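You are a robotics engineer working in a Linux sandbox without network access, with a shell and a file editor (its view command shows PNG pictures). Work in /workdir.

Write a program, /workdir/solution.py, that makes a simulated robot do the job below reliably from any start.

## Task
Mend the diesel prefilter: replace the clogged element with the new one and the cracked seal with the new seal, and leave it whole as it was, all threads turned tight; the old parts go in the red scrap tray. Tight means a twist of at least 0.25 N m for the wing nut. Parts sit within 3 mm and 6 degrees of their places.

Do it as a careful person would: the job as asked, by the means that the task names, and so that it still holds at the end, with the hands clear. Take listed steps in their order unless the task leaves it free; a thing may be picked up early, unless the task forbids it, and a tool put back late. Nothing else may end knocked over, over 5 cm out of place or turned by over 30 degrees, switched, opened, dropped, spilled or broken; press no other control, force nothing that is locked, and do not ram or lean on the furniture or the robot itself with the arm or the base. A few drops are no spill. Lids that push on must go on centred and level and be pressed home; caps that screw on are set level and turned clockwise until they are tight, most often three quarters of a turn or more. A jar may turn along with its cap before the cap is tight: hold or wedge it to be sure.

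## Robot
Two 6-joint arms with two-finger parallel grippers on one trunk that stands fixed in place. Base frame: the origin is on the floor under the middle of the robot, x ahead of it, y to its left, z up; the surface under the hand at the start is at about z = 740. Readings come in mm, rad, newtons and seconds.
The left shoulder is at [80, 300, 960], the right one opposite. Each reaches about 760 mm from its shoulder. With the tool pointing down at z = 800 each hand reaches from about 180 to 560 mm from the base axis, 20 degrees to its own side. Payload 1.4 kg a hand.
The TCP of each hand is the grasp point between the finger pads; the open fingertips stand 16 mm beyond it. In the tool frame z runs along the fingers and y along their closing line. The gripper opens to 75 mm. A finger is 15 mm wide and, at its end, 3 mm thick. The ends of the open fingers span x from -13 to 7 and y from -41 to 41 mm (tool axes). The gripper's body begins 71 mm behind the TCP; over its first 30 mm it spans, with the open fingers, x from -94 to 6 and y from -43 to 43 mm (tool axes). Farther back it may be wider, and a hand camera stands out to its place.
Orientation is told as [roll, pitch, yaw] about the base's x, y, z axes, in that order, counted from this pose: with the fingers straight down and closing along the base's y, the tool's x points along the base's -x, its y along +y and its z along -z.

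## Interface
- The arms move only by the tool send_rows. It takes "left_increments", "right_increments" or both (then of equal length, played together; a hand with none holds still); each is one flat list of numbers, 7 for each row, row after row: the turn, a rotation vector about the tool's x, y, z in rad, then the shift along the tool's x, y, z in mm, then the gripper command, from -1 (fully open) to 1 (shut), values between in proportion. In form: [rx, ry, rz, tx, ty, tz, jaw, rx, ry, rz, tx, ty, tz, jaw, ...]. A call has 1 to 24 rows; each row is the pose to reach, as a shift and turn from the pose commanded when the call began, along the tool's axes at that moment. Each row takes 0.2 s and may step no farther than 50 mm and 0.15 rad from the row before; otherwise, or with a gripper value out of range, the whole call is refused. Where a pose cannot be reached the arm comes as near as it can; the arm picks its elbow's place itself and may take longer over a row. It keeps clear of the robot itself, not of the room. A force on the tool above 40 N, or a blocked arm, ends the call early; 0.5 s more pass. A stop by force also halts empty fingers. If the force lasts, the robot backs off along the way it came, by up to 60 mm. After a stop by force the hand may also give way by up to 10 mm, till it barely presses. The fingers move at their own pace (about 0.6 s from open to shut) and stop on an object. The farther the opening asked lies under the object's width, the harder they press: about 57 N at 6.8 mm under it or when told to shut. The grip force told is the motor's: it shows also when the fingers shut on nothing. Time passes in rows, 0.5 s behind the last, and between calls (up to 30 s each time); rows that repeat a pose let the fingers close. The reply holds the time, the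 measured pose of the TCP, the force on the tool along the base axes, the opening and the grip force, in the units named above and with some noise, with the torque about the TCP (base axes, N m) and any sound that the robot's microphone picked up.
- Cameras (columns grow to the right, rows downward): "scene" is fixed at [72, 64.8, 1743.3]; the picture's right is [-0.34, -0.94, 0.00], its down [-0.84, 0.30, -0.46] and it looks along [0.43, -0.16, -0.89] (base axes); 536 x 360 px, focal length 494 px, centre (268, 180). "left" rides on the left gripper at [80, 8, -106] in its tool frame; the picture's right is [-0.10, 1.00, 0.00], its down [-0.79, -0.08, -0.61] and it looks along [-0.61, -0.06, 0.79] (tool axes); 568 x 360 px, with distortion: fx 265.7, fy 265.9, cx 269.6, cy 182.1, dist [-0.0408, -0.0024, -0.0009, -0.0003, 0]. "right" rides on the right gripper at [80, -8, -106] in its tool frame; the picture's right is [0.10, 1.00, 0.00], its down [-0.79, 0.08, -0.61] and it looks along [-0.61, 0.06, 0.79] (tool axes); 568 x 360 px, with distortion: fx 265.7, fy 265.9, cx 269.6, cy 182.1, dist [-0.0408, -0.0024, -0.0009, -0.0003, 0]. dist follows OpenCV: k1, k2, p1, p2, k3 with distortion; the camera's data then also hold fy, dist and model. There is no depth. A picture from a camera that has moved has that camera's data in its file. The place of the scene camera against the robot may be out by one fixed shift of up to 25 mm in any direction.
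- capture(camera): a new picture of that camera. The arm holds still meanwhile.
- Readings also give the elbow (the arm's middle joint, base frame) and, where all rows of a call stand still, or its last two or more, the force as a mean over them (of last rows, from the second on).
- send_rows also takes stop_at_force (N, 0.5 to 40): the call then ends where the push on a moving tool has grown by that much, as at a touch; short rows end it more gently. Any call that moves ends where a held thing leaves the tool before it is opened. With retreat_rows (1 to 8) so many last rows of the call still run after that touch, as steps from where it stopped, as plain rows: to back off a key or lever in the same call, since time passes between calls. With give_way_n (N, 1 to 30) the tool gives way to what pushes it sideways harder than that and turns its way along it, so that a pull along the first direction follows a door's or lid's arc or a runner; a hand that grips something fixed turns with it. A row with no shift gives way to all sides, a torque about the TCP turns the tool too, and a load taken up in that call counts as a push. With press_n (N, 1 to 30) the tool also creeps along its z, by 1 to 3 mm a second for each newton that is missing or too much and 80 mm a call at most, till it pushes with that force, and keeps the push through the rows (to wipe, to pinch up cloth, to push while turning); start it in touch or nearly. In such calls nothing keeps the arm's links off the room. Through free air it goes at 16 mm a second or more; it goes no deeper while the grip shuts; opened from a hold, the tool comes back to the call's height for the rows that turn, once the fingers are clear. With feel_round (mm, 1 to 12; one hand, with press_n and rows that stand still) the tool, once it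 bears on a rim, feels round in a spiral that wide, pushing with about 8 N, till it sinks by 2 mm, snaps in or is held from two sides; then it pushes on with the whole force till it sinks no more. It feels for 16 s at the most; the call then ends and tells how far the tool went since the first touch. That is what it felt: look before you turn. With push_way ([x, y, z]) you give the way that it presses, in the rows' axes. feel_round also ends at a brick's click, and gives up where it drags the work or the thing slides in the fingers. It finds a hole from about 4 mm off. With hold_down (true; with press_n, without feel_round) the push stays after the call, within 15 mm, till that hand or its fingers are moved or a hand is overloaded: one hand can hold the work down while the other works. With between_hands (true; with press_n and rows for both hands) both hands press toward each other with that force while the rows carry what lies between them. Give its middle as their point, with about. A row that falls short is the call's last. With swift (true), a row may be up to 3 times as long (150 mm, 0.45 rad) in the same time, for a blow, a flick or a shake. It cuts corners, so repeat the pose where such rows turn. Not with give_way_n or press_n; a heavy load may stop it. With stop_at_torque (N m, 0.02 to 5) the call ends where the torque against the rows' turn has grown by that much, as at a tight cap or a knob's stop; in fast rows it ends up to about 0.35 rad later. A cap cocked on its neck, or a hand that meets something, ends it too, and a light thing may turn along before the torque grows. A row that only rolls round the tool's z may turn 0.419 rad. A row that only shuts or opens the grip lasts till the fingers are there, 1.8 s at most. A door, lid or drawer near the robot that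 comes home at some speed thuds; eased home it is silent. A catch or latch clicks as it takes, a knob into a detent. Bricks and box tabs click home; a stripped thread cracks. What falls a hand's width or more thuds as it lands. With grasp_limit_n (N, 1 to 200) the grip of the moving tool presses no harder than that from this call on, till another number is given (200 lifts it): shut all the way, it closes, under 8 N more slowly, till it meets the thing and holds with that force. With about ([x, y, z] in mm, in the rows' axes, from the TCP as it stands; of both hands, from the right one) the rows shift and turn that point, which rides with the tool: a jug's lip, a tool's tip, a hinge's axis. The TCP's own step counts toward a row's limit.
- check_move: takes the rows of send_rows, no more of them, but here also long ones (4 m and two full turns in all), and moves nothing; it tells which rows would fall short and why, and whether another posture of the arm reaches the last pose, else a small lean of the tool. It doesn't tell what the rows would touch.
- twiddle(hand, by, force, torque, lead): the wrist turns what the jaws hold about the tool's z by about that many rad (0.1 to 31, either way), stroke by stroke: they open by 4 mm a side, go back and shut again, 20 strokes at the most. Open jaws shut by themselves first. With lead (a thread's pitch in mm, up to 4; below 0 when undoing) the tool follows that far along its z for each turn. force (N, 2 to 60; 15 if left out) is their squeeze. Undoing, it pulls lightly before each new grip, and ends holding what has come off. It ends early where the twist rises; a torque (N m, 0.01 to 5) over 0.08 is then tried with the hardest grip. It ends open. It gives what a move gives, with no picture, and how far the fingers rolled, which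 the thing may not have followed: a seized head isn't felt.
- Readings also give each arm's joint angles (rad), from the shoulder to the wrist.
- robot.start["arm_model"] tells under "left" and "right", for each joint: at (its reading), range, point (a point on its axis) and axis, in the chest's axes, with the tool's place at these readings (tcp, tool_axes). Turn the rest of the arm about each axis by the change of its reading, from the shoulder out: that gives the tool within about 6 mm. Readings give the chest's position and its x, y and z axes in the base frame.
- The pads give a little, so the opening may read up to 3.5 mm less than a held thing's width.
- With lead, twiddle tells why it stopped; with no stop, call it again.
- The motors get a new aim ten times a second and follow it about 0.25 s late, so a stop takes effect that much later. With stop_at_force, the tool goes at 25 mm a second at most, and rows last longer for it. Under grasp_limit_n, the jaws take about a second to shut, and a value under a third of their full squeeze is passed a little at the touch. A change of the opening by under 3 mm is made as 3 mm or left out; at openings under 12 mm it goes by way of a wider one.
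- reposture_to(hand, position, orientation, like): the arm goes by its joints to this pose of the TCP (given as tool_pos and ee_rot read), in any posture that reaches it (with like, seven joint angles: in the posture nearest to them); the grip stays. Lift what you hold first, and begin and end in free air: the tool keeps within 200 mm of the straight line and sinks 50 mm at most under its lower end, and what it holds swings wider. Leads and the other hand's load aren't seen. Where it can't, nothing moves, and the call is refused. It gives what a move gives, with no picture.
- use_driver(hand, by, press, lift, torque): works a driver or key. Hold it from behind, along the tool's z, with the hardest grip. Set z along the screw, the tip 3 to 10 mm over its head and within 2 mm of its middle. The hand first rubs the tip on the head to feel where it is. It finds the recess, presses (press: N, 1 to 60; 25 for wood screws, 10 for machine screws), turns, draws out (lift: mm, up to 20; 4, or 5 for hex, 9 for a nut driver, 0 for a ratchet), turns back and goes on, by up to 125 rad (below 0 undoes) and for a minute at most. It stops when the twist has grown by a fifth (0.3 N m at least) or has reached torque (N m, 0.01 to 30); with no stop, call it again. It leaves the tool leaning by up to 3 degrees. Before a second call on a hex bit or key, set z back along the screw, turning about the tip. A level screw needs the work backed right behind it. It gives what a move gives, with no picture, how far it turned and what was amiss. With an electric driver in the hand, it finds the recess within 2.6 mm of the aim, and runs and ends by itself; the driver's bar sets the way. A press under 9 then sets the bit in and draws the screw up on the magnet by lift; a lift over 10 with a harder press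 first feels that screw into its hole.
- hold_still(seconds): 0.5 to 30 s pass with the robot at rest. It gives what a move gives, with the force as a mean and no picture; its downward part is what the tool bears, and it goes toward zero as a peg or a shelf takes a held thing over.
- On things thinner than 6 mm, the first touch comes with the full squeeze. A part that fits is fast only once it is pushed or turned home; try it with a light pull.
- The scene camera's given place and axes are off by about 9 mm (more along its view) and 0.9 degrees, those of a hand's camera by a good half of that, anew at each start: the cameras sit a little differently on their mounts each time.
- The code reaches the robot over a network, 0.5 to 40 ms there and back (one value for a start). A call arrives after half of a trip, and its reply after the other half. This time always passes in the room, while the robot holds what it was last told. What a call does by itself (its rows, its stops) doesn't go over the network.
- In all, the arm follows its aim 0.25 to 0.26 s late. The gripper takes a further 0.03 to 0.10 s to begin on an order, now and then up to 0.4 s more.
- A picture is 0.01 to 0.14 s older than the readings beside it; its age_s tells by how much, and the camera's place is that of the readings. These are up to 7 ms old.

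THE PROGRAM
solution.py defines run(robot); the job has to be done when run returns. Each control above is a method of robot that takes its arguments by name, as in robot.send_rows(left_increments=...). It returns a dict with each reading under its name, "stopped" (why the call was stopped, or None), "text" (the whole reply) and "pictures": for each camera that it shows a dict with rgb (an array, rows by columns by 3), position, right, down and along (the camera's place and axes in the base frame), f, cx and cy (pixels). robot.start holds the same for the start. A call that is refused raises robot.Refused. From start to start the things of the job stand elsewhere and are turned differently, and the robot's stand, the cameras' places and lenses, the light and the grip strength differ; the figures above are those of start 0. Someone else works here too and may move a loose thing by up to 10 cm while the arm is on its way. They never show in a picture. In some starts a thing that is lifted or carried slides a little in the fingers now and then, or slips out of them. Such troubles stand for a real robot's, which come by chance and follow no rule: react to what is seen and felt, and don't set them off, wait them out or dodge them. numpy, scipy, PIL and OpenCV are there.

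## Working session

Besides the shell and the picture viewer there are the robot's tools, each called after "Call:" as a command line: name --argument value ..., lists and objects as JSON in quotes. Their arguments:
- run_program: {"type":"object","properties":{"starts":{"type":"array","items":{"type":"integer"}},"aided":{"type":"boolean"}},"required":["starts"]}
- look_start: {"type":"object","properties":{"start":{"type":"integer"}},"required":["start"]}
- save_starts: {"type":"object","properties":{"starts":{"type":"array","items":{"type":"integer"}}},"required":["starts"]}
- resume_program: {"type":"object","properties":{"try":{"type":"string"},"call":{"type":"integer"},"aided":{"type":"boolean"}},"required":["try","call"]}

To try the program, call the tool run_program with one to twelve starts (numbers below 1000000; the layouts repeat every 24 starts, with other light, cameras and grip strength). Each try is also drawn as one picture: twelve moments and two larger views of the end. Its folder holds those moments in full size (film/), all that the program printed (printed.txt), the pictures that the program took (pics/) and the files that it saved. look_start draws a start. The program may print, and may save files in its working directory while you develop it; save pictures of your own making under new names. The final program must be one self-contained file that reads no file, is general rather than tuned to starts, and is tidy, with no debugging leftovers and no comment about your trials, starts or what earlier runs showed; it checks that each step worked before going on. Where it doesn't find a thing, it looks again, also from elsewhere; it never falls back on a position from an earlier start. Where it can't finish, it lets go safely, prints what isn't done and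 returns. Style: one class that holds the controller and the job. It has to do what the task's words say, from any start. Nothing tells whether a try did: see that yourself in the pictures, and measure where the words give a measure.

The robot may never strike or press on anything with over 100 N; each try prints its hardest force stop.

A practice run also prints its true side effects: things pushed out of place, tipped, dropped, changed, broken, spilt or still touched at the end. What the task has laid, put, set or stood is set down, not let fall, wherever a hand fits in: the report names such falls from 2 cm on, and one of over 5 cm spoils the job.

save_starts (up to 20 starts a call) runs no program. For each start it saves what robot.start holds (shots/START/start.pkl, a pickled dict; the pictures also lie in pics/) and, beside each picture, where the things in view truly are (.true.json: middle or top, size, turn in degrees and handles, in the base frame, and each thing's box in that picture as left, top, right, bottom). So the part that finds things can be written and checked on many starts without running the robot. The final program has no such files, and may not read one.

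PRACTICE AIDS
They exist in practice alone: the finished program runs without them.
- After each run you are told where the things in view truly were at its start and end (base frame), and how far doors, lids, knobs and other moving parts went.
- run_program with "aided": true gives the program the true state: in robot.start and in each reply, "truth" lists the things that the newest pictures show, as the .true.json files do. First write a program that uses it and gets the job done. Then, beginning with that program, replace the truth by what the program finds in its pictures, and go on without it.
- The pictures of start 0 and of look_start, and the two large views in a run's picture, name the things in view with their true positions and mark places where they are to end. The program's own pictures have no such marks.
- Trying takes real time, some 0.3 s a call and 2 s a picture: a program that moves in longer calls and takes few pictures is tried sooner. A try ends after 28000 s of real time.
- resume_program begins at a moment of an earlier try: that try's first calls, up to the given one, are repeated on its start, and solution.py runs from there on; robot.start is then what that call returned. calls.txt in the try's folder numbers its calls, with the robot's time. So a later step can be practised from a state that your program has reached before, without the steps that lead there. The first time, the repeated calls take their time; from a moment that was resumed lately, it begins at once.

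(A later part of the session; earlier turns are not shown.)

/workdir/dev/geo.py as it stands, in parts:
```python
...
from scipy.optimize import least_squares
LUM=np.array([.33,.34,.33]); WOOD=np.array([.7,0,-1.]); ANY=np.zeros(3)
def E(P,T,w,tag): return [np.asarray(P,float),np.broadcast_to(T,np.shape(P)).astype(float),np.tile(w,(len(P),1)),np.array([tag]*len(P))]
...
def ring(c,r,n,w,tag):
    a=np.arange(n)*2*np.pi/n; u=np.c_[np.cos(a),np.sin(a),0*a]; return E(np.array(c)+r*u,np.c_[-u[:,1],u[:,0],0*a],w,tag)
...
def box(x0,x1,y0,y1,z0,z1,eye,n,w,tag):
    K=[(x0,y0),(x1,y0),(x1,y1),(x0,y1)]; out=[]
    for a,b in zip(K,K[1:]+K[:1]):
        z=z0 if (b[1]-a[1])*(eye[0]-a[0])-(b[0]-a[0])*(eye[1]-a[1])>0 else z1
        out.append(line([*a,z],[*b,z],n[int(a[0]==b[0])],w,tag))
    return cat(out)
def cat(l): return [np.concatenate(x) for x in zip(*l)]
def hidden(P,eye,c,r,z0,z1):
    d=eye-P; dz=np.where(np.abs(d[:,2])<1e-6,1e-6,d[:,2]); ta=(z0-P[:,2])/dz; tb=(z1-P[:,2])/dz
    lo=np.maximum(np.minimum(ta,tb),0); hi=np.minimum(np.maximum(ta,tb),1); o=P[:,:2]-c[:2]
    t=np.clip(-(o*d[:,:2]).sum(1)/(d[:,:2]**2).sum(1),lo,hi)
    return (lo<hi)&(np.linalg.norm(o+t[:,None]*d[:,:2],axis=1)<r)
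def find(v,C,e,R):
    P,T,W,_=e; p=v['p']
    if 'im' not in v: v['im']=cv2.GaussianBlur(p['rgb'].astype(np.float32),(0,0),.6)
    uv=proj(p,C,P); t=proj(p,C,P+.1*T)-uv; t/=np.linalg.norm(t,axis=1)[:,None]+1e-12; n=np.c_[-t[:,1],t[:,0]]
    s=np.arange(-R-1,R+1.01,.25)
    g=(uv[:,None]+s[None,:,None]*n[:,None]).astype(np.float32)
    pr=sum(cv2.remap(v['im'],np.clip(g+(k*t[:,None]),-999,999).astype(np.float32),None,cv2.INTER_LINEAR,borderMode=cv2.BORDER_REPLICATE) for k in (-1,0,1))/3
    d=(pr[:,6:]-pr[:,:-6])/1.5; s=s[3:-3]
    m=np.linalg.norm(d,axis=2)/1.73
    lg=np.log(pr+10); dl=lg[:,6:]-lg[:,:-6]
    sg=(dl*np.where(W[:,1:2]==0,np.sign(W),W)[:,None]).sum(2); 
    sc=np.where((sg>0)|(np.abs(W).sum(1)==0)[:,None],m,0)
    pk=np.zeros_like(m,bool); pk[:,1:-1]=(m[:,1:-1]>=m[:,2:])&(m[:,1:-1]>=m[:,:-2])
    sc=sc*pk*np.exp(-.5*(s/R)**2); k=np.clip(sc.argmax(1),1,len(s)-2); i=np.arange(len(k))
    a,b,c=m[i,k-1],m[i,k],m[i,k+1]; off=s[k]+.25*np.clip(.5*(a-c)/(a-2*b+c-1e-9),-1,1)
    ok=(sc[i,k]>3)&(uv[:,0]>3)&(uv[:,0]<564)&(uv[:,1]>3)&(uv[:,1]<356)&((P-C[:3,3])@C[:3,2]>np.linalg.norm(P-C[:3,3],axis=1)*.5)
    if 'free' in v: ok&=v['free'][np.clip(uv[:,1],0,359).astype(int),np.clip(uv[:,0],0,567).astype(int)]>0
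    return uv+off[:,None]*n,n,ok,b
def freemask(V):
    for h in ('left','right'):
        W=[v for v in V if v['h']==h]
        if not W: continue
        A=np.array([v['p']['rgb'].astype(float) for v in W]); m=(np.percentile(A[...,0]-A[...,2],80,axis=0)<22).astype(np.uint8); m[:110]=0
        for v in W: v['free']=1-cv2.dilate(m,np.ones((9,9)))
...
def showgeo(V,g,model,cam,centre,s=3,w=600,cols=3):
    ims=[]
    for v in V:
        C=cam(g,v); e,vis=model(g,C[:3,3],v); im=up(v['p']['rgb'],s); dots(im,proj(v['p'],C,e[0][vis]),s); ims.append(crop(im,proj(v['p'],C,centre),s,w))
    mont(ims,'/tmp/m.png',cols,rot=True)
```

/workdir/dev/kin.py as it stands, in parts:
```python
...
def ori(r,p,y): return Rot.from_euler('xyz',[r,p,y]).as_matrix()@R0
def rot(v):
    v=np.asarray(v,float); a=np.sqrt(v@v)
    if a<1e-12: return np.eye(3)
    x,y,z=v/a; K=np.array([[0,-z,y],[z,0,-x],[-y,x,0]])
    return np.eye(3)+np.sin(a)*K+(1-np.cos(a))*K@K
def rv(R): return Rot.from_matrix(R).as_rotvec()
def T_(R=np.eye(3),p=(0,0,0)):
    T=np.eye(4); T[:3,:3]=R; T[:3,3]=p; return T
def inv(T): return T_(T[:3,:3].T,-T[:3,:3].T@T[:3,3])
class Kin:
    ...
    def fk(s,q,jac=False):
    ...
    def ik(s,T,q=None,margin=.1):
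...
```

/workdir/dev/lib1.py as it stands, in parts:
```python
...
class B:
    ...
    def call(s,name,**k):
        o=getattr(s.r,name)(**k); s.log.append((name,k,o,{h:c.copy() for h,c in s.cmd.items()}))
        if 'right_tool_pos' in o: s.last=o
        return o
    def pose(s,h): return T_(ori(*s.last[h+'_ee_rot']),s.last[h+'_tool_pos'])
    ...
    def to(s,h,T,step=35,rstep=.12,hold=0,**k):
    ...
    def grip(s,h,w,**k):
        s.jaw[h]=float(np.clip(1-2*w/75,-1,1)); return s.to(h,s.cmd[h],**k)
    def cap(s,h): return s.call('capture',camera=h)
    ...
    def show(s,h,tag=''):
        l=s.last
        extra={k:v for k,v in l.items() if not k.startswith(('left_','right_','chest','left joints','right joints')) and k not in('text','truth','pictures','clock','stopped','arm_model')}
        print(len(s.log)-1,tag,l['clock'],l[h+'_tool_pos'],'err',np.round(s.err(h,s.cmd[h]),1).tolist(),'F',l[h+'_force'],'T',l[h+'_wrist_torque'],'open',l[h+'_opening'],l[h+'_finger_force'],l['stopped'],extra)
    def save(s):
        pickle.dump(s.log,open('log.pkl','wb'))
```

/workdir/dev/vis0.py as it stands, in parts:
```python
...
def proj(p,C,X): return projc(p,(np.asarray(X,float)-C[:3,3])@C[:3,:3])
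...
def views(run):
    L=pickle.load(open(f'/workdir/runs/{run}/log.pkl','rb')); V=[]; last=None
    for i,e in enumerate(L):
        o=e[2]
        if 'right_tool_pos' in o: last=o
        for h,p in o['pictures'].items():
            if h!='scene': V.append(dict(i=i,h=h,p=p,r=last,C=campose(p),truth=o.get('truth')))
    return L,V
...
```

```bash
cd /workdir/dev; cat >> geo.py <<'EOF'
def torus(c,R,r,eye,n,w,tag):
    a=np.arange(n)*2*np.pi/n; u=np.c_[np.cos(a),np.sin(a),0*a]; t=np.c_[-u[:,1],u[:,0],0*a]; P=np.array(c)+R*u
    o=np.cross(t,eye-P); o/=np.linalg.norm(o,axis=1)[:,None]
    return cat([E(P+r*o,t,w,tag),E(P-r*o,-t,w,tag)])
def fitfree(V,g,model,Rs=(3,2,1.5,1.5),fixed=(),prior=1e-4):
    names=[k for k in g if k not in fixed]
    def P_(v,G): return {**v['p'],'f':v['p']['f']+G.get('df',0),'fy':v['p']['fy']+G.get('df',0),'cx':v['p']['cx']+G.get('dcx',0),'cy':v['p']['cy']+G.get('dcy',0)}
    def mv(T,d): return T@T_(rot(d[3:]/266),d[:3])
    for R in Rs:
        S=[];TG=[]
        for v in V:
            eye=v['T'][:3,3]; e,vis=model(g,eye,v); p=v['p']; v['p']=P_(v,g); m,n,ok,_=find(v,v['T'],e,R); v['p']=p; ok&=vis; TG.append(e[3][ok])
            def res(G,T): return ((proj(P_(v,G),T,model(G,eye,v)[0][0][ok])-m[ok])*n[ok]).sum(1)
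            r=res(g,v['T']); J=np.array([(res({**g,k:g[k]+.01},v['T'])-r)/.01 for k in names]).T; Jc=np.array([(res(g,mv(v['T'],.01*d))-r)/.01 for d in np.eye(6)]).T
            S.append([r,J,Jc,np.zeros(6)])
        d=np.zeros(len(names))
        for i in range(12):
            H=.1*np.eye(len(d)); b=0*d; keep=[]
            for r,J,Jc,dc in S:
                w=1/(1+((r+J@d+Jc@dc)/(R/4))**2); A=np.linalg.inv(Jc.T@(Jc*w[:,None])+prior*np.eye(6)); Bm=J.T@(Jc*w[:,None]); bc=Jc.T@(r*w)
                H+=J.T@(J*w[:,None])-Bm@A@Bm.T; b+=J.T@(r*w)-Bm@A@bc; keep.append((A,Bm,bc))
            d=-np.linalg.solve(H,b)
            for s,(A,Bm,bc) in zip(S,keep): s[3]=-A@(bc+Bm.T@d)
        g={**g,**{k:g[k]+x for k,x in zip(names,d)}}
        for v,s in zip(V,S): v['T']=mv(v['T'],s[3])
    r=np.concatenate([r+J@d+Jc@dc for r,J,Jc,dc in S]); tg=np.concatenate(TG)
    print({k:round(float(a),2) for k,a in g.items()})
    for t in np.unique(tg): print(t,(tg==t).sum(),'med %.2f mad %.2f'%(np.median(r[tg==t]),1.48*np.median(np.abs(r[tg==t]))),end=' | ')
    print(); return g
GREEN=np.array([1.,-1,0])
EOF
cat > geo2.py <<'EOF'
from geo import *
L,V=views('004_start1'); TT=pickle.load(open('true4.pkl','rb')); freemask(V)
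V=[v for v in V if v['i'] in TT and v['i']>0]
for v in V: v['T']=TT[v['i']]
def model(g,eye,v):
    O=np.zeros(3); el=np.array([g['ex'],g['ey'],g['ez']])
    l=[box(-g['px'],g['px'],-g['py'],g['py'],g['pz0'],g['pz'],eye,(20,30),WOOD,'plate'),box(g['l0'],g['l1'],-g['ly'],g['ly'],g['lz'],g['lz'],eye,(4,20),-LUM,'label'),
       ring([0,0,148],g['cr'],40,ANY,'cap'),ring(el,g['er'],30,ANY,'el'),ring(el,g['eh'],16,LUM,'elhole'),ring([0,0,g['hz']],g['hr'],40,ANY,'head'),ring([0,0,g['sz']],g['sr'],12,-LUM,'stud'),
       ring([0,0,g['nz']],g['nh'],12,LUM,'nuthole'),torus([g['qx'],g['qy'],g['qz']],g['qR'],g['qr'],eye,24,GREEN,'seal')]
    l+=[ring([a*g['bx'],b*g['by'],g['bz']],g['br'],12,-LUM,'washer') for a in (1,-1) for b in (1,-1)]
    e=cat(l); P=e[0]; e[3][(e[3]=='plate')&(P[:,2]==g['pz0'])]='platb'
    vis=~(hidden(P,eye,O,30,50,147.9)&(P[:,2]<140))&~(hidden(P,eye,O,35,0,36)&(P[:,2]<20))&~(hidden(P,eye,el,22,0,60)&(P[:,2]<50))
    for y in (40,55,66): vis&=~hidden(P,eye,np.array([0,y]),10,12,30)&~hidden(P,eye,np.array([0,-y]),10,12,30)
    return e,vis
g=dict(px=47.6,py=72.3,pz=9.5,pz0=0,l0=-47.4,l1=-35.8,ly=44.6,lz=10.8,cr=27.5,er=20.2,eh=6.2,ex=42.5,ey=-107.5,ez=60,hz=35.5,hr=33,sz=161,sr=2.7,nz=161.5,nh=4.5,bx=36.5,by=61.2,bz=11.5,br=8,qx=19,qy=-250,qz=15,qR=26,qr=3,df=0,dcx=0,dcy=0)
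g=fitfree(V,g,model,(4,4,3,3,2,2,1.5,1.5),fixed=['qy','df','dcx','dcy'])
g=fitfree(V,g,model,(2,1.5,1.5),fixed=['qy'])
pickle.dump({v['i']:v['T'] for v in V},open('true4b.pkl','wb'))
EOF
time python3 geo2.py
```

```text
{'px': 47.82, 'py': 73.0, 'pz': 8.37, 'pz0': 8.72, 'l0': -47.81, 'l1': -36.09, 'ly': 44.96, 'lz': 9.12, 'cr': 27.62, 'er': 20.17, 'eh': 6.15, 'ex': 42.2, 'ey': -107.93, 'ez': 60.07, 'hz': 34.5, 'hr': 33.49, 'sz': 160.94, 'sr': 2.67, 'nz': 161.73, 'nh': 4.58, 'bx': 36.83, 'by': 61.67, 'bz': 10.04, 'br': 7.93, 'qx': 18.68, 'qy': -250.0, 'qz': 12.89, 'qR': 26.17, 'qr': 2.88, 'df': 0.0, 'dcx': 0.0, 'dcy': 0.0}
cap 1186 med -0.00 mad 0.29 | el 627 med -0.02 mad 0.25 | elhole 341 med 0.05 mad 0.24 | head 740 med 0.01 mad 0.40 | label 1635 med -0.00 mad 0.09 | nuthole 322 med -0.01 mad 0.24 | platb 957 med -0.01 mad 0.22 | plate 1304 med 0.01 mad 0.21 | seal 831 med -0.00 mad 0.64 | stud 364 med 0.02 mad 0.22 | washer 1297 med -0.02 mad 0.24 | 
{'px': 47.82, 'py': 73.02, 'pz': 8.34, 'pz0': 8.66, 'l0': -47.82, 'l1': -36.09, 'ly': 44.97, 'lz': 9.09, 'cr': 27.61, 'er': 20.16, 'eh': 6.15, 'ex': 42.24, 'ey': -107.92, 'ez': 60.08, 'hz': 34.61, 'hr': 33.54, 'sz': 160.94, 'sr': 2.67, 'nz': 161.73, 'nh': 4.57, 'bx': 36.84, 'by': 61.68, 'bz': 10.05, 'br': 7.93, 'qx': 18.7, 'qy': -250.0, 'qz': 12.8, 'qR': 26.16, 'qr': 2.85, 'df': 0.26, 'dcx': -0.24, 'dcy': -0.57}
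cap 1187 med -0.01 mad 0.29 | el 628 med -0.02 mad 0.26 | elhole 341 med 0.05 mad 0.22 | head 730 med 0.01 mad 0.37 | label 1635 med -0.01 mad 0.09 | nuthole 322 med -0.01 mad 0.23 | platb 959 med -0.01 mad 0.22 | plate 1302 med 0.00 mad 0.21 | seal 829 med -0.01 mad 0.63 | stud 364 med 0.02 mad 0.22 | washer 1297 med -0.02 mad 0.23 | 
real	0m20.412s
user	0m20.238s
sys	0m0.347s
```

```bash
cd /workdir/dev; python3 - <<'EOF'
s=open('geo2.py').read()
s=s.replace("box(-g['px'],g['px']","box(g['px0'],g['px']").replace("[a*g['bx'],","[g['b0']+a*g['bx'],").replace("g=dict(px=47.6,py=72.3,pz=9.5,pz0=0,","g=dict(px0=-50,b0=0,px=47.6,py=72.3,pz=9.5,pz0=9,").replace("dcx=0,dcy=0","dcx=-.5,dcy=-.5")
s=s.replace("g=fitfree(V,g,model,(2,1.5,1.5),fixed=['qy'])","""for v in V: v['p']={**v['p'],'cx':v['p']['cx']-.5,'cy':v['p']['cy']-.5}
showgeo(V[1::12][:3],g,model,lambda g,v:v['T'],[0,0,20],4,640)
g['dcx']=g['dcy']=0
pickle.dump({v['i']:v['T'] for v in V},open('true4b.pkl','wb'))
g=fitfree(V,g,model,(2,1.5,1.5),fixed=['qy'])#""")
s=s[:s.rindex('pickle.dump')]
open('geo2.py','w').write(s)
EOF
python3 geo2.py
```

```text
{'px0': -48.14, 'b0': -0.35, 'px': 47.55, 'py': 73.08, 'pz': 8.26, 'pz0': 8.67, 'l0': -48.13, 'l1': -36.4, 'ly': 45.0, 'lz': 9.12, 'cr': 27.61, 'er': 20.17, 'eh': 6.15, 'ex': 42.07, 'ey': -107.98, 'ez': 60.0, 'hz': 34.13, 'hr': 33.46, 'sz': 160.96, 'sr': 2.67, 'nz': 161.76, 'nh': 4.58, 'bx': 36.82, 'by': 61.72, 'bz': 10.08, 'br': 7.93, 'qx': 18.36, 'qy': -250.0, 'qz': 12.9, 'qR': 26.23, 'qr': 2.8, 'df': 0.0, 'dcx': -0.5, 'dcy': -0.5}
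cap 1187 med -0.01 mad 0.29 | el 628 med -0.02 mad 0.25 | elhole 341 med 0.04 mad 0.24 | head 751 med 0.03 mad 0.44 | label 1638 med -0.00 mad 0.09 | nuthole 322 med -0.01 mad 0.23 | platb 955 med -0.01 mad 0.23 | plate 1303 med 0.01 mad 0.21 | seal 818 med -0.02 mad 0.62 | stud 364 med 0.02 mad 0.24 | washer 1297 med -0.02 mad 0.23 | 
{'px0': -48.22, 'b0': -0.32, 'px': 47.69, 'py': 73.26, 'pz': 7.87, 'pz0': 8.37, 'l0': -48.21, 'l1': -36.45, 'ly': 45.1, 'lz': 8.8, 'cr': 27.66, 'er': 20.2, 'eh': 6.16, 'ex': 42.19, 'ey': -108.21, 'ez': 59.81, 'hz': 34.0, 'hr': 33.57, 'sz': 160.98, 'sr': 2.67, 'nz': 161.78, 'nh': 4.58, 'bx': 36.9, 'by': 61.86, 'bz': 9.76, 'br': 7.95, 'qx': 18.15, 'qy': -250.0, 'qz': 12.86, 'qR': 26.31, 'qr': 2.68, 'df': 0.08, 'dcx': 0.23, 'dcy': -0.23}
cap 1186 med -0.00 mad 0.29 | el 628 med -0.02 mad 0.25 | elhole 342 med 0.05 mad 0.24 | head 749 med 0.02 mad 0.42 | label 1638 med -0.01 mad 0.09 | nuthole 321 med -0.01 mad 0.23 | platb 960 med -0.01 mad 0.23 | plate 1306 med 0.00 mad 0.21 | seal 816 med -0.03 mad 0.58 | stud 367 med 0.02 mad 0.22 | washer 1299 med -0.02 mad 0.23 | 
```

View /tmp/m.png

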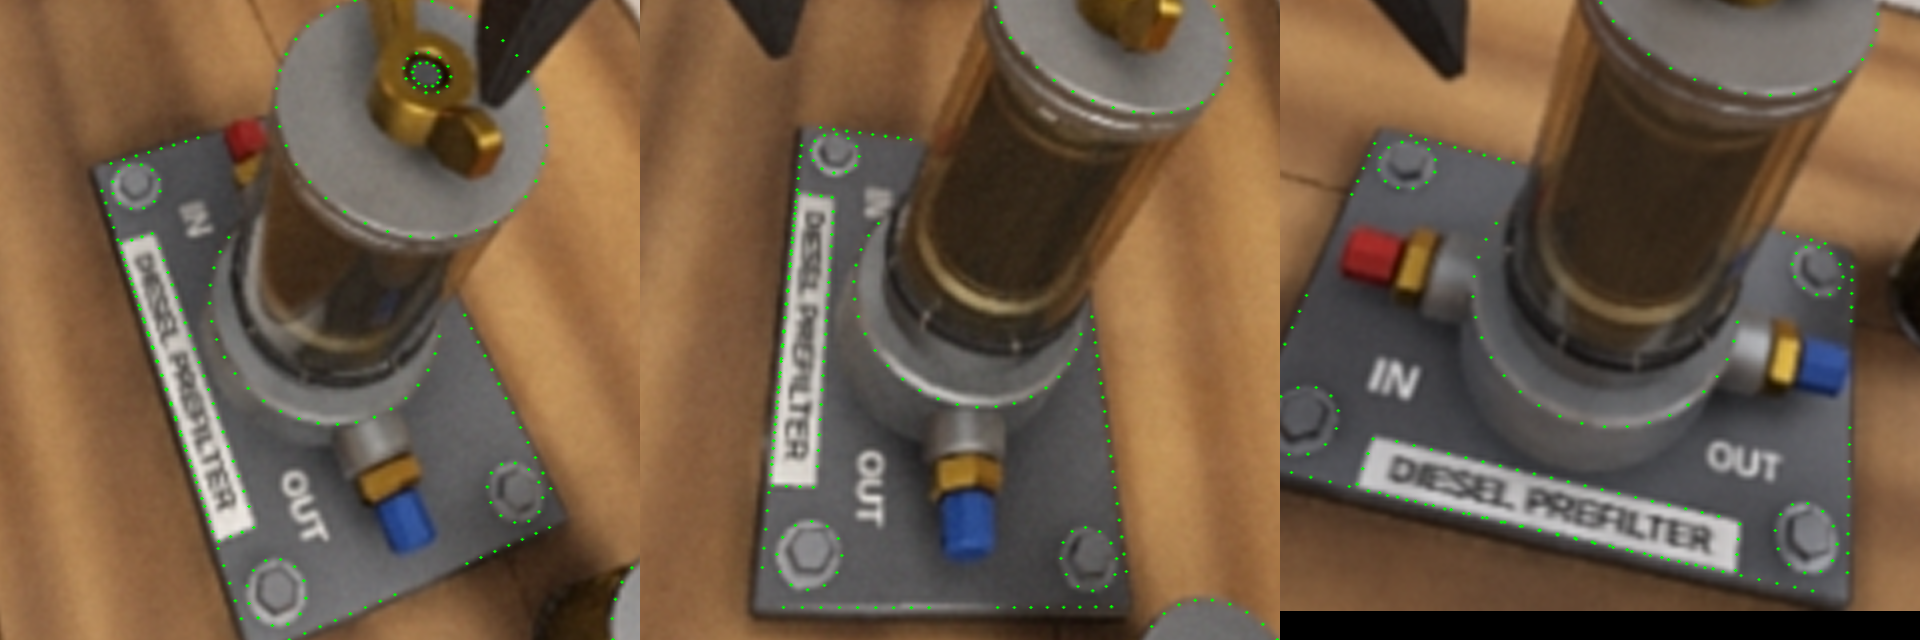

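```bash
cd /workdir/dev; python3 - <<'EOF'
s=open('geo.py').read()
a=s.index("    m=np.linalg.norm(d,axis=2)/1.73"); b=s.index("    pk=np.zeros_like")
s=s[:a]+"    m=np.where((np.abs(W).sum(1)==0)[:,None],np.linalg.norm(d,axis=2)/1.73,(d*W[:,None]).sum(2)); sc=m\n"+s[b:]
s=s.replace("WOOD=np.array([.7,0,-1.])","WOOD=np.array([.8,.2,-1.])")
open('geo.py','w').write(s)
s=open('geo2.py').read()
s=s.replace("px0=-50,b0=0,px=47.6,py=72.3,pz=9.5,pz0=9,","px0=-49,b0=0,px=49,py=74,pz=7,pz0=2,").replace("l0=-47.4,l1=-35.8,ly=44.6,lz=10.8","l0=-48,l1=-36,ly=45,lz=9").replace("bx=36.5,by=61.2,bz=11.5","bx=37,by=62,bz=10").replace("true4.pkl","true4b.pkl")
open('geo2.py','w').write(s)
EOF
python3 geo2.py
```

```text
{'px0': -49.94, 'b0': -0.45, 'px': 48.94, 'py': 74.47, 'pz': 7.59, 'pz0': 3.42, 'l0': -48.31, 'l1': -36.56, 'ly': 45.08, 'lz': 9.32, 'cr': 27.71, 'er': 20.21, 'eh': 6.16, 'ex': 42.08, 'ey': -108.19, 'ez': 60.13, 'hz': 34.13, 'hr': 33.54, 'sz': 161.08, 'sr': 2.61, 'nz': 161.76, 'nh': 4.65, 'bx': 36.85, 'by': 61.84, 'bz': 10.14, 'br': 7.94, 'qx': 18.08, 'qy': -250.0, 'qz': 16.73, 'qR': 25.61, 'qr': 3.12, 'df': 0.0, 'dcx': -0.5, 'dcy': -0.5}
cap 1187 med -0.02 mad 0.29 | el 631 med -0.03 mad 0.25 | elhole 343 med 0.05 mad 0.23 | head 758 med 0.03 mad 0.44 | label 1642 med -0.00 mad 0.10 | nuthole 328 med -0.02 mad 0.24 | platb 988 med 0.02 mad 0.19 | plate 1385 med -0.01 mad 0.13 | seal 930 med -0.04 mad 0.23 | stud 364 med 0.02 mad 0.24 | washer 1299 med -0.02 mad 0.22 | 
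{'px0': -49.97, 'b0': -0.42, 'px': 49.01, 'py': 74.56, 'pz': 7.43, 'pz0': 3.19, 'l0': -48.35, 'l1': -36.58, 'ly': 45.14, 'lz': 9.14, 'cr': 27.76, 'er': 20.23, 'eh': 6.17, 'ex': 42.14, 'ey': -108.32, 'ez': 60.0, 'hz': 34.08, 'hr': 33.62, 'sz': 161.11, 'sr': 2.62, 'nz': 161.79, 'nh': 4.65, 'bx': 36.9, 'by': 61.92, 'bz': 9.97, 'br': 7.95, 'qx': 18.1, 'qy': -250.0, 'qz': 16.64, 'qR': 25.59, 'qr': 3.12, 'df': 0.7, 'dcx': 0.34, 'dcy': -0.08}
cap 1185 med -0.01 mad 0.29 | el 632 med -0.03 mad 0.25 | elhole 343 med 0.05 mad 0.23 | head 758 med 0.02 mad 0.42 | label 1642 med -0.01 mad 0.10 | nuthole 328 med -0.02 mad 0.24 | platb 989 med 0.02 mad 0.19 | plate 1388 med -0.01 mad 0.13 | seal 930 med -0.03 mad 0.23 | stud 363 med 0.02 mad 0.24 | washer 1302 med -0.02 mad 0.22 | 
```

```bash
cd /workdir/dev; cat > fitkin2.py <<'EOF'
from vis0 import *
from scipy.optimize import least_squares
L,V=views('004_start1'); TT=pickle.load(open('true4b.pkl','rb'))
K={h:Kin(L[0][2],h) for h in ('left','right')}
prev={}
for v in V:
    h=v['h']; v['P']=T_(ori(*v['r'][h+'_ee_rot']),v['r'][h+'_tool_pos'])
    v['q']=K[h].ik(v['P'],np.array(v['r'][h+'_joint angles'])[Kin.J],0)[0]
    if h in prev:
        D=inv(v['P'])@prev[h]; qs=[K[h].ik(v['P']@T_(rot(rv(D[:3,:3])*u),D[:3,3]*u),v['q'],0)[0] for u in np.linspace(1,0,12)]
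        b=np.zeros(6)
        for d in np.diff(qs,axis=0): b=np.clip(b+d/.005,-1,1)
        v['dir']=b
    prev[h]=v['P']
    T,J=K[h].fk(v['q'],True); com=T[:3,:3]@[-44,0,-130]; g=(J[:3]+np.cross(J[3:].T,com).T)[2]; v['g']=-g/[100,400,250,100,100,100]
for h in K:
    X=[inv(v['P'])@v['C'] for v in V if v['h']==h]; print(h,np.mean([x[:3,3] for x in X],0),np.std([x[:3,3] for x in X],0),np.degrees(np.std([rv(x[:3,:3]) for x in X],0)))
V=[v for v in V if v['i'] in TT]
for v in V: v['T']=T_(p=[400,-50,740])@TT[v['i']]
def res(p,h,mode):
    out=[]
    for v in V:
        if v['h']!=h: continue
        dq=p[:6].copy()
        if 'g' in mode: dq+=p[12:18]*v['g']
        if 'b' in mode: dq+=p[18:24]*v['dir']
        T=K[h].fk(v['q']+dq/57.3)@inv(v['P'])@v['C']@T_(rot(p[6:9]/57.3),p[9:12])
        if 'B' in mode: T=T_(p=K[h].pt[0])@T_(rot(p[24:27]/57.3),p[27:30])@T_(p=-K[h].pt[0])@T
        D=T@inv(v['T']); c=np.array([400,-50,890,1])
        out.append(np.r_[(D@c-c)[:3],np.degrees(rv(D[:3,:3]))*3])
    return np.array(out)
for h in K:
  for mode in ('','B','g','b','gb','gbB'):
    r=least_squares(lambda x:np.r_[res(x,h,mode).ravel(),x*.1],np.zeros(30),max_nfev=15)
    print(h,'mode',mode,'rms',res(r.x,h,mode).std(0)/[1,1,1,3,3,3]); print('      ',*[x for x in r.x.reshape(5,6) if np.abs(x).max()>.001])
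EOF
python3 fitkin2.py
```

```text
left [  80.12    7.72 -106.19] [0.15 0.21 0.17] [0.05 0.05 0.03]
right [  79.19   -8.59 -105.96] [0.16 0.19 0.12] [0.03 0.05 0.05]
left mode  rms [0.94 1.2  1.11 0.1  0.11 0.16]
       [-0.53  1.73 -1.09  1.5   0.16 -5.38] [-0.16  0.45 -0.12  2.19  7.21  9.03]
left mode B rms [0.7  0.73 0.28 0.05 0.09 0.11]
       [-0.11  0.76  0.39  1.86 -0.51 -4.8 ] [-0.23  0.42 -0.04  2.34  6.4   9.37] [ 0.02 -1.11  0.11  9.36 -2.56 -3.77]
left mode g rms [0.78 1.04 0.45 0.12 0.15 0.17]
       [-0.53  2.55 -4.01  1.92  0.14 -5.29] [-0.19  0.43 -0.05  2.37  6.53  9.45] [ -0.    -0.75   2.3   -0.45 -11.23   0.05]
left mode b rms [0.61 0.77 0.64 0.13 0.1  0.1 ]
       [-0.52  1.75 -1.37  1.77  0.14 -5.4 ] [-0.16  0.51 -0.12  2.1   6.47  9.63] [-0.15 -0.07  0.05 -0.03 -0.01 -0.02]
left mode gb rms [0.44 0.61 0.41 0.13 0.12 0.12]
       [-0.51  2.41 -3.62  2.03  0.14 -5.25] [-0.18  0.42 -0.02  2.41  6.19  9.77] [ 0.   -0.62  1.87 -0.44 -9.02  0.05] [-0.15  0.01  0.04 -0.03 -0.04 -0.01]
left mode gbB rms [0.36 0.25 0.18 0.04 0.04 0.05]
       [ 0.01 -0.38  0.77  1.74 -0.27 -4.57] [-0.2   0.41  0.01  2.37  5.04 11.17] [ 0.    0.57 -0.31  0.53 -1.35 -0.01] [-0.13 -0.01  0.01 -0.   -0.06 -0.02] [ 0.21 -0.64 -0.02  9.72 -1.43 -2.03]
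right mode  rms [0.63 1.1  1.2  0.14 0.09 0.14]
       [ 0.8   1.27 -0.66  0.32  2.6   0.59] [ 0.12  0.11 -0.84 -0.63  4.75 -2.05]
right mode B rms [0.41 0.82 0.3  0.1  0.11 0.11]
       [ 0.23  1.83  0.82 -0.04  2.06  0.22] [-0.03 -0.04 -0.73 -0.29  3.68 -1.06] [ 0.53 -1.6   0.22  4.63  4.3   1.48]
right mode g rms [0.56 1.02 0.53 0.11 0.1  0.13]
       [ 0.8   1.71 -3.05  0.71  2.56  0.52] [ 0.09 -0.01 -0.83 -0.42  3.87 -1.2 ] [-0.   -0.48  1.86 -0.26 -7.35  0.28]
right mode b rms [0.56 0.43 0.84 0.1  0.07 0.15]
       [ 0.8   1.25 -0.84  0.49  2.58  0.44] [ 0.15 -0.01 -0.76 -0.29  4.28 -1.54] [-0.15 -0.09  0.03 -0.07 -0.08 -0.  ]
right mode gb rms [0.44 0.46 0.46 0.09 0.08 0.15]
       [ 0.8   1.7  -2.81  0.67  2.56  0.46] [ 0.12 -0.03 -0.78 -0.37  4.06 -1.51] [ 0.   -0.43  1.66 -0.37 -2.78  0.23] [-0.15 -0.02  0.03 -0.02 -0.07  0.  ]
right mode gbB rms [0.23 0.31 0.18 0.05 0.02 0.04]
       [ 0.18 -0.03  1.1   0.46  1.89  0.13] [ 0.05 -0.1  -0.75 -0.1   2.8   0.34] [ 0.    0.74 -0.65  0.84  1.02  0.  ] [-0.14 -0.03  0.02 -0.   -0.06 -0.02] [-0.1  -0.94  0.18  4.49  4.28 -0.04]
```

```bash
cd /workdir/dev; cat > e3.py <<'EOF'
def run(robot):
    b=B(robot); rng=np.random.default_rng(1)
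    for h,sg in (('right',-1),('left',1)):
        b.to(h,T_(ori(0,.3,sg*1.2),[300,sg*450,900]))
        for w in (75,55,35,15,0): b.grip(h,w,hold=2); b.show(h); b.cap(h)
        b.grip(h,75)
        b.to(h,T_(ori(0,0,0),[330,sg*300,960]))
    h='right'; k=b.kin[h]
    q=k.ik(b.cmd[h])[0]
    for s in [1]*8+[-1]*14+[1]*8:
        q=q+s*np.array([.002,-.002,-.002,-.004,.004,.004]); b.to(h,k.fk(q)); print(np.round((k.ik(b.pose(h),q,0)[0]-q)*1000,1), b.last[h+'_force'], b.last[h+'_wrist_torque'])
    b.call('hold_still',seconds=3); print(np.round((k.ik(b.pose(h),q,0)[0]-q)*1000,1))
    b.to('right',T_(ori(0,-.3,0),[300,-40,1000])); b.grip('right',40)
    b.to('left',T_(ori(0,-.3,-1.57),[300,200,1000])); b.show('left')
    b.to('left',T_(ori(0,-1.25,-1.57),[300,70,1070])); b.show('left'); b.cap('left')
    b.to('right',T_(ori(0,-.3,-.8),[300,-40,1000])); b.cap('left')
    b.to('right',T_(ori(0,-.3,1.57),[300,-40,1000])); b.cap('left')
    b.save()
EOF
cat kin.py lib1.py e3.py > ../solution.py; python3 -c "
from vis0 import *
L,V=views('004_start1'); K={h:Kin(L[0][2],h) for h in ('left','right')}; pq={}
for n,a,o,c in L[1:]:
    if n!='send_rows': continue
    h=list(a)[0].split('_')[0]; q=K[h].ik(T_(ori(*o[h+'_ee_rot']),o[h+'_tool_pos']),np.array(o[h+'_joint angles'])[Kin.J],0)[0]; qc=K[h].ik(c[h],q,0)[0]
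    _,J=K[h].fk(q,True); tau=J.T@np.r_[np.array(o[h+'_force'])/1000,o[h+'_wrist_torque']]
    if h in pq and h=='right': print(h,np.sign(q-pq[h]).astype(int),((qc-q)*1000).round(1),tau)
    pq[h]=q
"
```

```text
right [ 1 -1  1 -1 -1  1] [-2.7  8.2 -9.6 -1.5  1.5  1.9] [-0.26  0.09  0.61  0.5   0.15 -0.13]
right [ 1  1 -1  1 -1 -1] [ 1.7  3.1  3.3 -3.4 -2.5 -3.8] [-1.11 -0.6  -1.65 -1.18  0.35 -0.04]
right [ 1  1  1  1  1 -1] [ 2.5 -6.9  4.5 -2.4  2.3  0.6] [ 0.15 -1.05 -2.81 -2.01  0.23 -0.4 ]
right [ 1  1 -1  1  1  1] [ 1.7  3.1 -3.1  4.4  2.2  3.6] [-0.01 -0.33 -0.48 -0.27  0.02 -0.03]
right [-1  1 -1  1 -1 -1] [ 0.2  3.6 -1.  -0.2 -0.1 -5.5] [ 0.31  0.74  1.74  1.26 -0.26  0.21]
right [-1 -1  1 -1  1 -1] [ 0.9 -8.5  7.2 -6.2  1.6 -3.9] [ 0.56 -0.63 -2.24 -1.75  0.01 -0.21]
right [ 1 -1  1 -1  1 -1] [ -0.1 -10.1  10.7  -9.4   0.4  -6.1] [-0.05 -0.29 -0.49 -0.2   0.05 -0.04]
right [-1 -1 -1  1 -1  1] [-0.7 -5.4  0.5 -5.3 -4.   5.8] [ 0.65  0.42  1.28  0.87 -0.29  0.21]
right [ 1 -1  1  1  1  1] [ 1.5 -4.6  5.6 -5.9 -0.7  5.7] [ 0.02 -0.96 -1.44 -0.58 -0.14  0.1 ]
right [-1  1 -1  1 -1 -1] [ 5.5  5.3 -3.1  5.7 -1.1 -4.6] [-0.18  0.09  0.38  0.31  0.11  0.01]
right [ 1  1 -1  1  1 -1] [ 4.3 -3.1 -3.9  0.   0.9 -2.7] [-0.09  0.1  -0.73 -0.84  0.01 -0.05]
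right [-1  1 -1 -1 -1  1] [-3.7 -6.1  1.6 -3.6 -4.   1.2] [ 0.01 -0.59 -1.59 -1.06 -0.02 -0.03]
right [ 1 -1  1 -1  1  1] [ 3.2 -5.8  0.4 -2.7  4.8  7.7] [-0.3  -0.13 -0.62 -0.42  0.1   0.06]
right [-1  1 -1  1 -1 -1] [ 0.2  8.8 -8.1  5.7  3.5  1.2] [ 0.35  0.29  0.95  0.67 -0.16  0.05]
right [ 1 -1  1  1  1  1] [ 2.4 -4.6 -1.1  1.8 -0.4  3.5] [-0.54 -0.44 -1.01 -0.62  0.16  0.09]
right [ 1 -1  1 -1  1 -1] [  1.1  -9.8   7.  -10.2  -8.   -7.8] [-0.12 -0.17 -0.79 -0.57  0.05  0.07]
right [-1  1 -1  1 -1  1] [-3.6  4.4  1.1 -0.2 -5.5  3.6] [ 0.05  0.24  0.68  0.43  0.13 -0.12]
right [ 1  1 -1  1 -1 -1] [ 2.2  7.6 -7.7  4.2 -0.5 -1.6] [-0.06 -0.9  -1.79 -1.12 -0.03  0.06]
right [ 1 -1  1 -1  1 -1] [-0.4 -9.5  7.7 -9.3 -1.1 -6.3] [-0.03 -0.13 -0.66 -0.54  0.08 -0.06]
right [ 1 -1  1 -1  1  1] [ 8.3 -3.4 -1.1 -2.   8.   6.5] [-0.57  0.14  0.36  0.18  0.25 -0.05]
right [-1  1 -1  1 -1  1] [-2.   6.8 -5.1  6.5 -4.3  4.1] [ 0.3   0.27  0.62  0.42 -0.07 -0.03]
right [ 1 -1  1 -1  1 -1] [-2.8 -8.5  2.8 -3.9 -6.7 -6.1] [ 0.05 -0.19 -0.54 -0.31  0.02 -0.03]
right [ 1 -1  1 -1  1 -1] [ 3.  -7.6  7.1 -7.7  1.5 -0.4] [-0.18 -0.33 -0.81 -0.45  0.16 -0.07]
right [-1  1 -1  1 -1 -1] [ 1.9  3.  -4.7  5.  -1.1  2.8] [ 0.23  0.15  0.87  0.61 -0.21  0.14]
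right [ 1  1  1 -1  1  1] [ -1.5   5.2   4.7 -14.7   1.3  -2.7] [ 0.08  0.25  0.55  0.34 -0.06  0.06]
right [ 1  1 -1  1  1  1] [ -4.8  10.6 -13.   11.2  -2.3   1.4] [ 0.37 -0.34 -0.43 -0.17 -0.1  -0.02]
right [-1  1 -1  1 -1  1] [-4.3 -6.6  9.1 -0.5 -8.8  0.1] [-0.04 -0.17 -0.34 -0.28  0.02  0.04]
right [-1 -1  1 -1  1 -1] [ -3.1 -15.2  11.5  -9.3  -5.   -1.1] [ 0.09  0.28  0.18 -0.12 -0.05  0.07]
```

Call:
run_program --starts '[1]' --aided true

```text
start 1: the program ran to its end; ended at 67 s after 66 calls; force stops 0; side effects: none; picture: runs/005_start1/film.png
truly, at the start (base frame, mm): new seal middle [419.0, -300.0, 755.0], turned -125.0 degrees; new element middle [442.0, -158.0, 770.0], turned 75.0 degrees; filter bowl middle [400.0, -50.0, 842.0], turned -90.0 degrees; wing nut middle [400.0, -50.0, 899.0], turned -90.0 degrees; clogged element middle [400.0, -50.0, 833.0], turned -90.0 degrees; cracked seal middle [400.0, -50.0, 793.0], turned -90.0 degrees; scrap top [400.0, 220.0, 744.0], turned -90.0 degrees; seal rest middle [419.0, -300.0, 746.0], turned -125.0 degrees; red scrap tray middle [400.0, 220.0, 755.0], turned -90.0 degrees; leaflet middle [666.0, -55.0, 873.0], turned -91.0 degrees
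truly, at the end (base frame, mm): filter bowl middle [400.0, -50.0, 842.0], turned -90.0 degrees; wing nut middle [400.0, -50.0, 899.0], turned -90.0 degrees; clogged element middle [400.0, -50.0, 833.0], turned -90.0 degrees; cracked seal middle [400.0, -50.0, 793.0], turned -90.0 degrees; scrap top [400.0, 220.0, 744.0], turned -90.0 degrees; red scrap tray middle [400.0, 220.0, 755.0], turned -90.0 degrees; leaflet middle [666.0, -55.0, 873.0], turned -91.0 degrees
.0, 900.0] err [-0.2, 1.0, 0.0, 0.5, -0.2, -0.2] F [-1.0, -0.5, 0.0] T [0.05, -0.02, -0.01] open 0.0 38.7 None {}
[-5.8  4.9  6.3  1.8 -4.   1.2] [3.0, 1.0, -1.7] [0.0, -0.09, -0.02]
[ -6.3   4.2   5.4  -0.6 -10.   -1.3] [1.1, 0.5, 0.1] [0.05, 0.05, 0.01]
[-3.8  3.9  6.6  2.6 -1.9 -0.8] [0.2, -0.5, -1.0] [0.04, 0.01, 0.0]
[-5.7  4.2  4.2  9.8 -6.8 -4.7] [-2.4, 0.1, -2.7] [0.02, -0.01, 0.05]
[-3.5  2.1  5.9  6.2 -5.6 -6.5] [0.6, -0.1, -0.7] [0.05, 0.05, 0.0]
[-3.5 -3.7  6.2 -0.1 -4.  -1.5] [3.5, -0.2, 1.4] [0.02, 0.04, 0.07]
[-0.5 -1.4  6.6  4.4 -1.8 -2.6] [0.1, 0.1, -0.9] [0.04, 0.02, 0.03]
[-6.5 -0.6  3.9  3.5 -7.2 -0.6] [-0.2, 1.1, -0.9] [0.0, 0.0, -0.03]
[-2.2 -1.2  1.7  0.1 -3.7 -4.2] [-1.9, 0.6, -0.9] [-0.02, 0.0, -0.03]
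[-0.2  1.1 -1.3  1.8 -0.9 -0.2] [-2.6, 0.2, -1.6] [-0.01, -0.07, -0.03]
[-1.9 -2.6  1.4 -4.4  0.   2.1] [-0.1, 0.5, -0.9] [0.02, -0.03, -0.04]
[-1.2 -0.9  0.   0.1 -0.5 -0.2] [0.2, 1.3, -3.6] [-0.09, -0.11, -0.07]
[  6.8  -3.6   3.7 -10.9   5.6   5.8] [4.2, -0.4, 2.6] [-0.03, 0.04, 0.04]
[-0.2 -2.9  0.1 -6.   2.3  4.8] [1.2, 1.3, -0.4] [0.0, -0.12, -0.09]
[ 2.5 -2.1 -0.3 -3.5  7.1  3.5] [-0.4, -1.1, 0.1] [-0.01, -0.04, -0.03]
[ 1.8 -1.9 -3.4 -4.6  5.1  7.8] [0.4, 0.1, 0.8] [-0.02, -0.01, 0.01]
[ 2.6 -3.9  1.3 -8.4  4.   2.6] [0.2, 0.4, 0.4] [-0.05, -0.04, -0.03]
[ 4.3 -2.8  0.7 -6.8  8.   6.3] [1.0, 0.2, 0.0] [-0.02, -0.02, -0.02]
[ 3.3 -4.  -1.4 -6.6  7.1  7.3] [3.5, 0.1, 2.0] [-0.02, 0.06, 0.04]
[ 1.8 -4.5 -4.4 -4.9  3.3 -1.2] [1.8, -0.5, 1.2] [-0.01, -0.05, 0.03]
[ 5.6 -4.2 -3.8 -1.7  3.5  4.6] [2.0, -0.1, -1.1] [-0.04, -0.12, 0.01]
[ 6.2 -2.9 -4.7 -3.1  7.6  8.2] [0.7, 0.8, 2.0] [-0.03, 0.04, 0.04]
[ 2.5 -0.5 -3.2  1.   4.6  2.5] [3.6, -0.2, 0.6] [0.03, 0.02, -0.04]
[ 0.2  3.7 -3.8  7.4 -1.3 -2.8] [-1.9, 0.4, -0.6] [-0.03, 0.0, 0.0]
[ 2.3  3.2 -3.7  7.6  0.3  3.3] [-1.6, -0.1, -1.3] [0.03, 0.02, 0.01]
[-5.5  1.7 -0.6  7.  -5.7 -4.5] [-4.4, 0.9, -2.2] [0.04, -0.09, -0.04]
[-5.2  4.4 -2.5 11.1 -2.9 -3.2] [-3.4, 0.3, -1.7] [0.05, -0.06, -0.04]
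[-1.4  4.  -0.3  5.3 -2.  -5.4] [-3.6, -1.4, -1.9] [0.1, 0.02, 0.08]
[-5.5  0.   2.   4.  -8.  -4.5] [3.5, -1.0, 0.4] [0.06, 0.01, 0.01]
[-2.3  3.6  1.8  6.6 -3.  -6.3] [-1.2, -0.9, -0.6] [0.0, 0.02, 0.04]
[-2.3  3.2  2.3  6.5 -3.  -6.3]
60  58.1 [301.5, 202.4, 997.1] err [1.5, 2.4, -2.9, 0.3, 0.3, 0.5] F [-0.7, 0.3, -2.3] T [-0.02, -0.05, 0.05] open 75.0 0.1 None {}
61  60.2 [301.9, 70.1, 1069.2] err [1.9, 0.1, -0.8, 0.4, 0.1, 0.2] F [5.2, 2.5, 3.1] T [0.06, 0.08, -0.06] open 75.0 0.1 None {}
```

```bash
cd /workdir/runs/005_start1; head -12 printed.txt | cut -c1-200; cd pics; ls *.png; python3 /workdir/dev/mont.py -c 3 -s 1.1 $(ls *t.png | sed -n '3p;5p;7p;8p;10p;12p;13p;14p;15p')
```

```text
2  3.9 [300.6, -450.3, 899.5] err [0.6, -0.3, -0.5, -0.2, -0.2, 0.4] F [-1.2, 0.9, -0.2] T [-0.06, -0.03, 0.02] open 75.0 0.1 None {}
4  5.2 [300.9, -450.3, 899.6] err [0.9, -0.3, -0.4, -0.3, -0.0, 0.3] F [-0.7, 1.3, 0.9] T [-0.02, -0.05, -0.02] open 55.0 0.1 None {}
6  6.6 [300.2, -449.6, 898.9] err [0.2, 0.4, -1.1, -0.2, 0.1, 0.2] F [1.0, -0.9, 0.3] T [0.01, 0.02, 0.02] open 35.0 0.0 None {}
8  7.9 [300.0, -449.5, 898.9] err [0.0, 0.5, -1.1, -0.2, 0.1, 0.3] F [-0.2, 0.1, -0.7] T [0.02, -0.05, -0.02] open 15.0 0.1 None {}
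10  9.3 [300.1, -449.6, 899.0] err [0.1, 0.4, -1.0, -0.2, 0.2, 0.0] F [0.8, 0.0, 0.0] T [0.0, -0.02, 0.02] open 0.0 39.4 None {}
15  17.0 [299.7, 451.4, 899.8] err [-0.3, 1.4, -0.2, 0.5, -0.3, -0.3] F [-0.6, -2.0, 1.2] T [0.04, -0.04, -0.02] open 75.0 0.0 None {}
17  18.4 [299.7, 451.5, 899.8] err [-0.3, 1.5, -0.2, 0.5, -0.3, -0.2] F [-0.6, -1.0, 0.2] T [0.04, -0.04, -0.03] open 55.0 0.0 None {}
19  19.7 [299.9, 451.1, 899.9] err [-0.1, 1.1, -0.1, 0.5, -0.2, -0.2] F [-0.2, -1.4, -0.2] T [0.03, 0.0, -0.03] open 35.0 0.2 None {}
21  21.1 [299.8, 451.0, 900.0] err [-0.2, 1.0, 0.0, 0.5, -0.2, -0.2] F [-1.4, 0.2, 0.4] T [0.02, -0.02, 0.02] open 15.0 0.0 None {}
23  22.4 [299.8, 451.0, 900.0] err [-0.2, 1.0, 0.0, 0.5, -0.2, -0.2] F [-1.0, -0.5, 0.0] T [0.05, -0.02, -0.01] open 0.0 38.7 None {}
[-5.8  4.9  6.3  1.8 -4.   1.2] [3.0, 1.0, -1.7] [0.0, -0.09, -0.02]
[ -6.3   4.2   5.4  -0.6 -10.   -1.3] [1.1, 0.5, 0.1] [0.05, 0.05, 0.01]
000_left.png
000_right.png
000_scene.png
003_right.png
006_right.png
008_right.png
010_right.png
012_right.png
019_left.png
021_left.png
023_left.png
026_left.png
028_left.png
073_left.png
075_left.png
078_left.png
```

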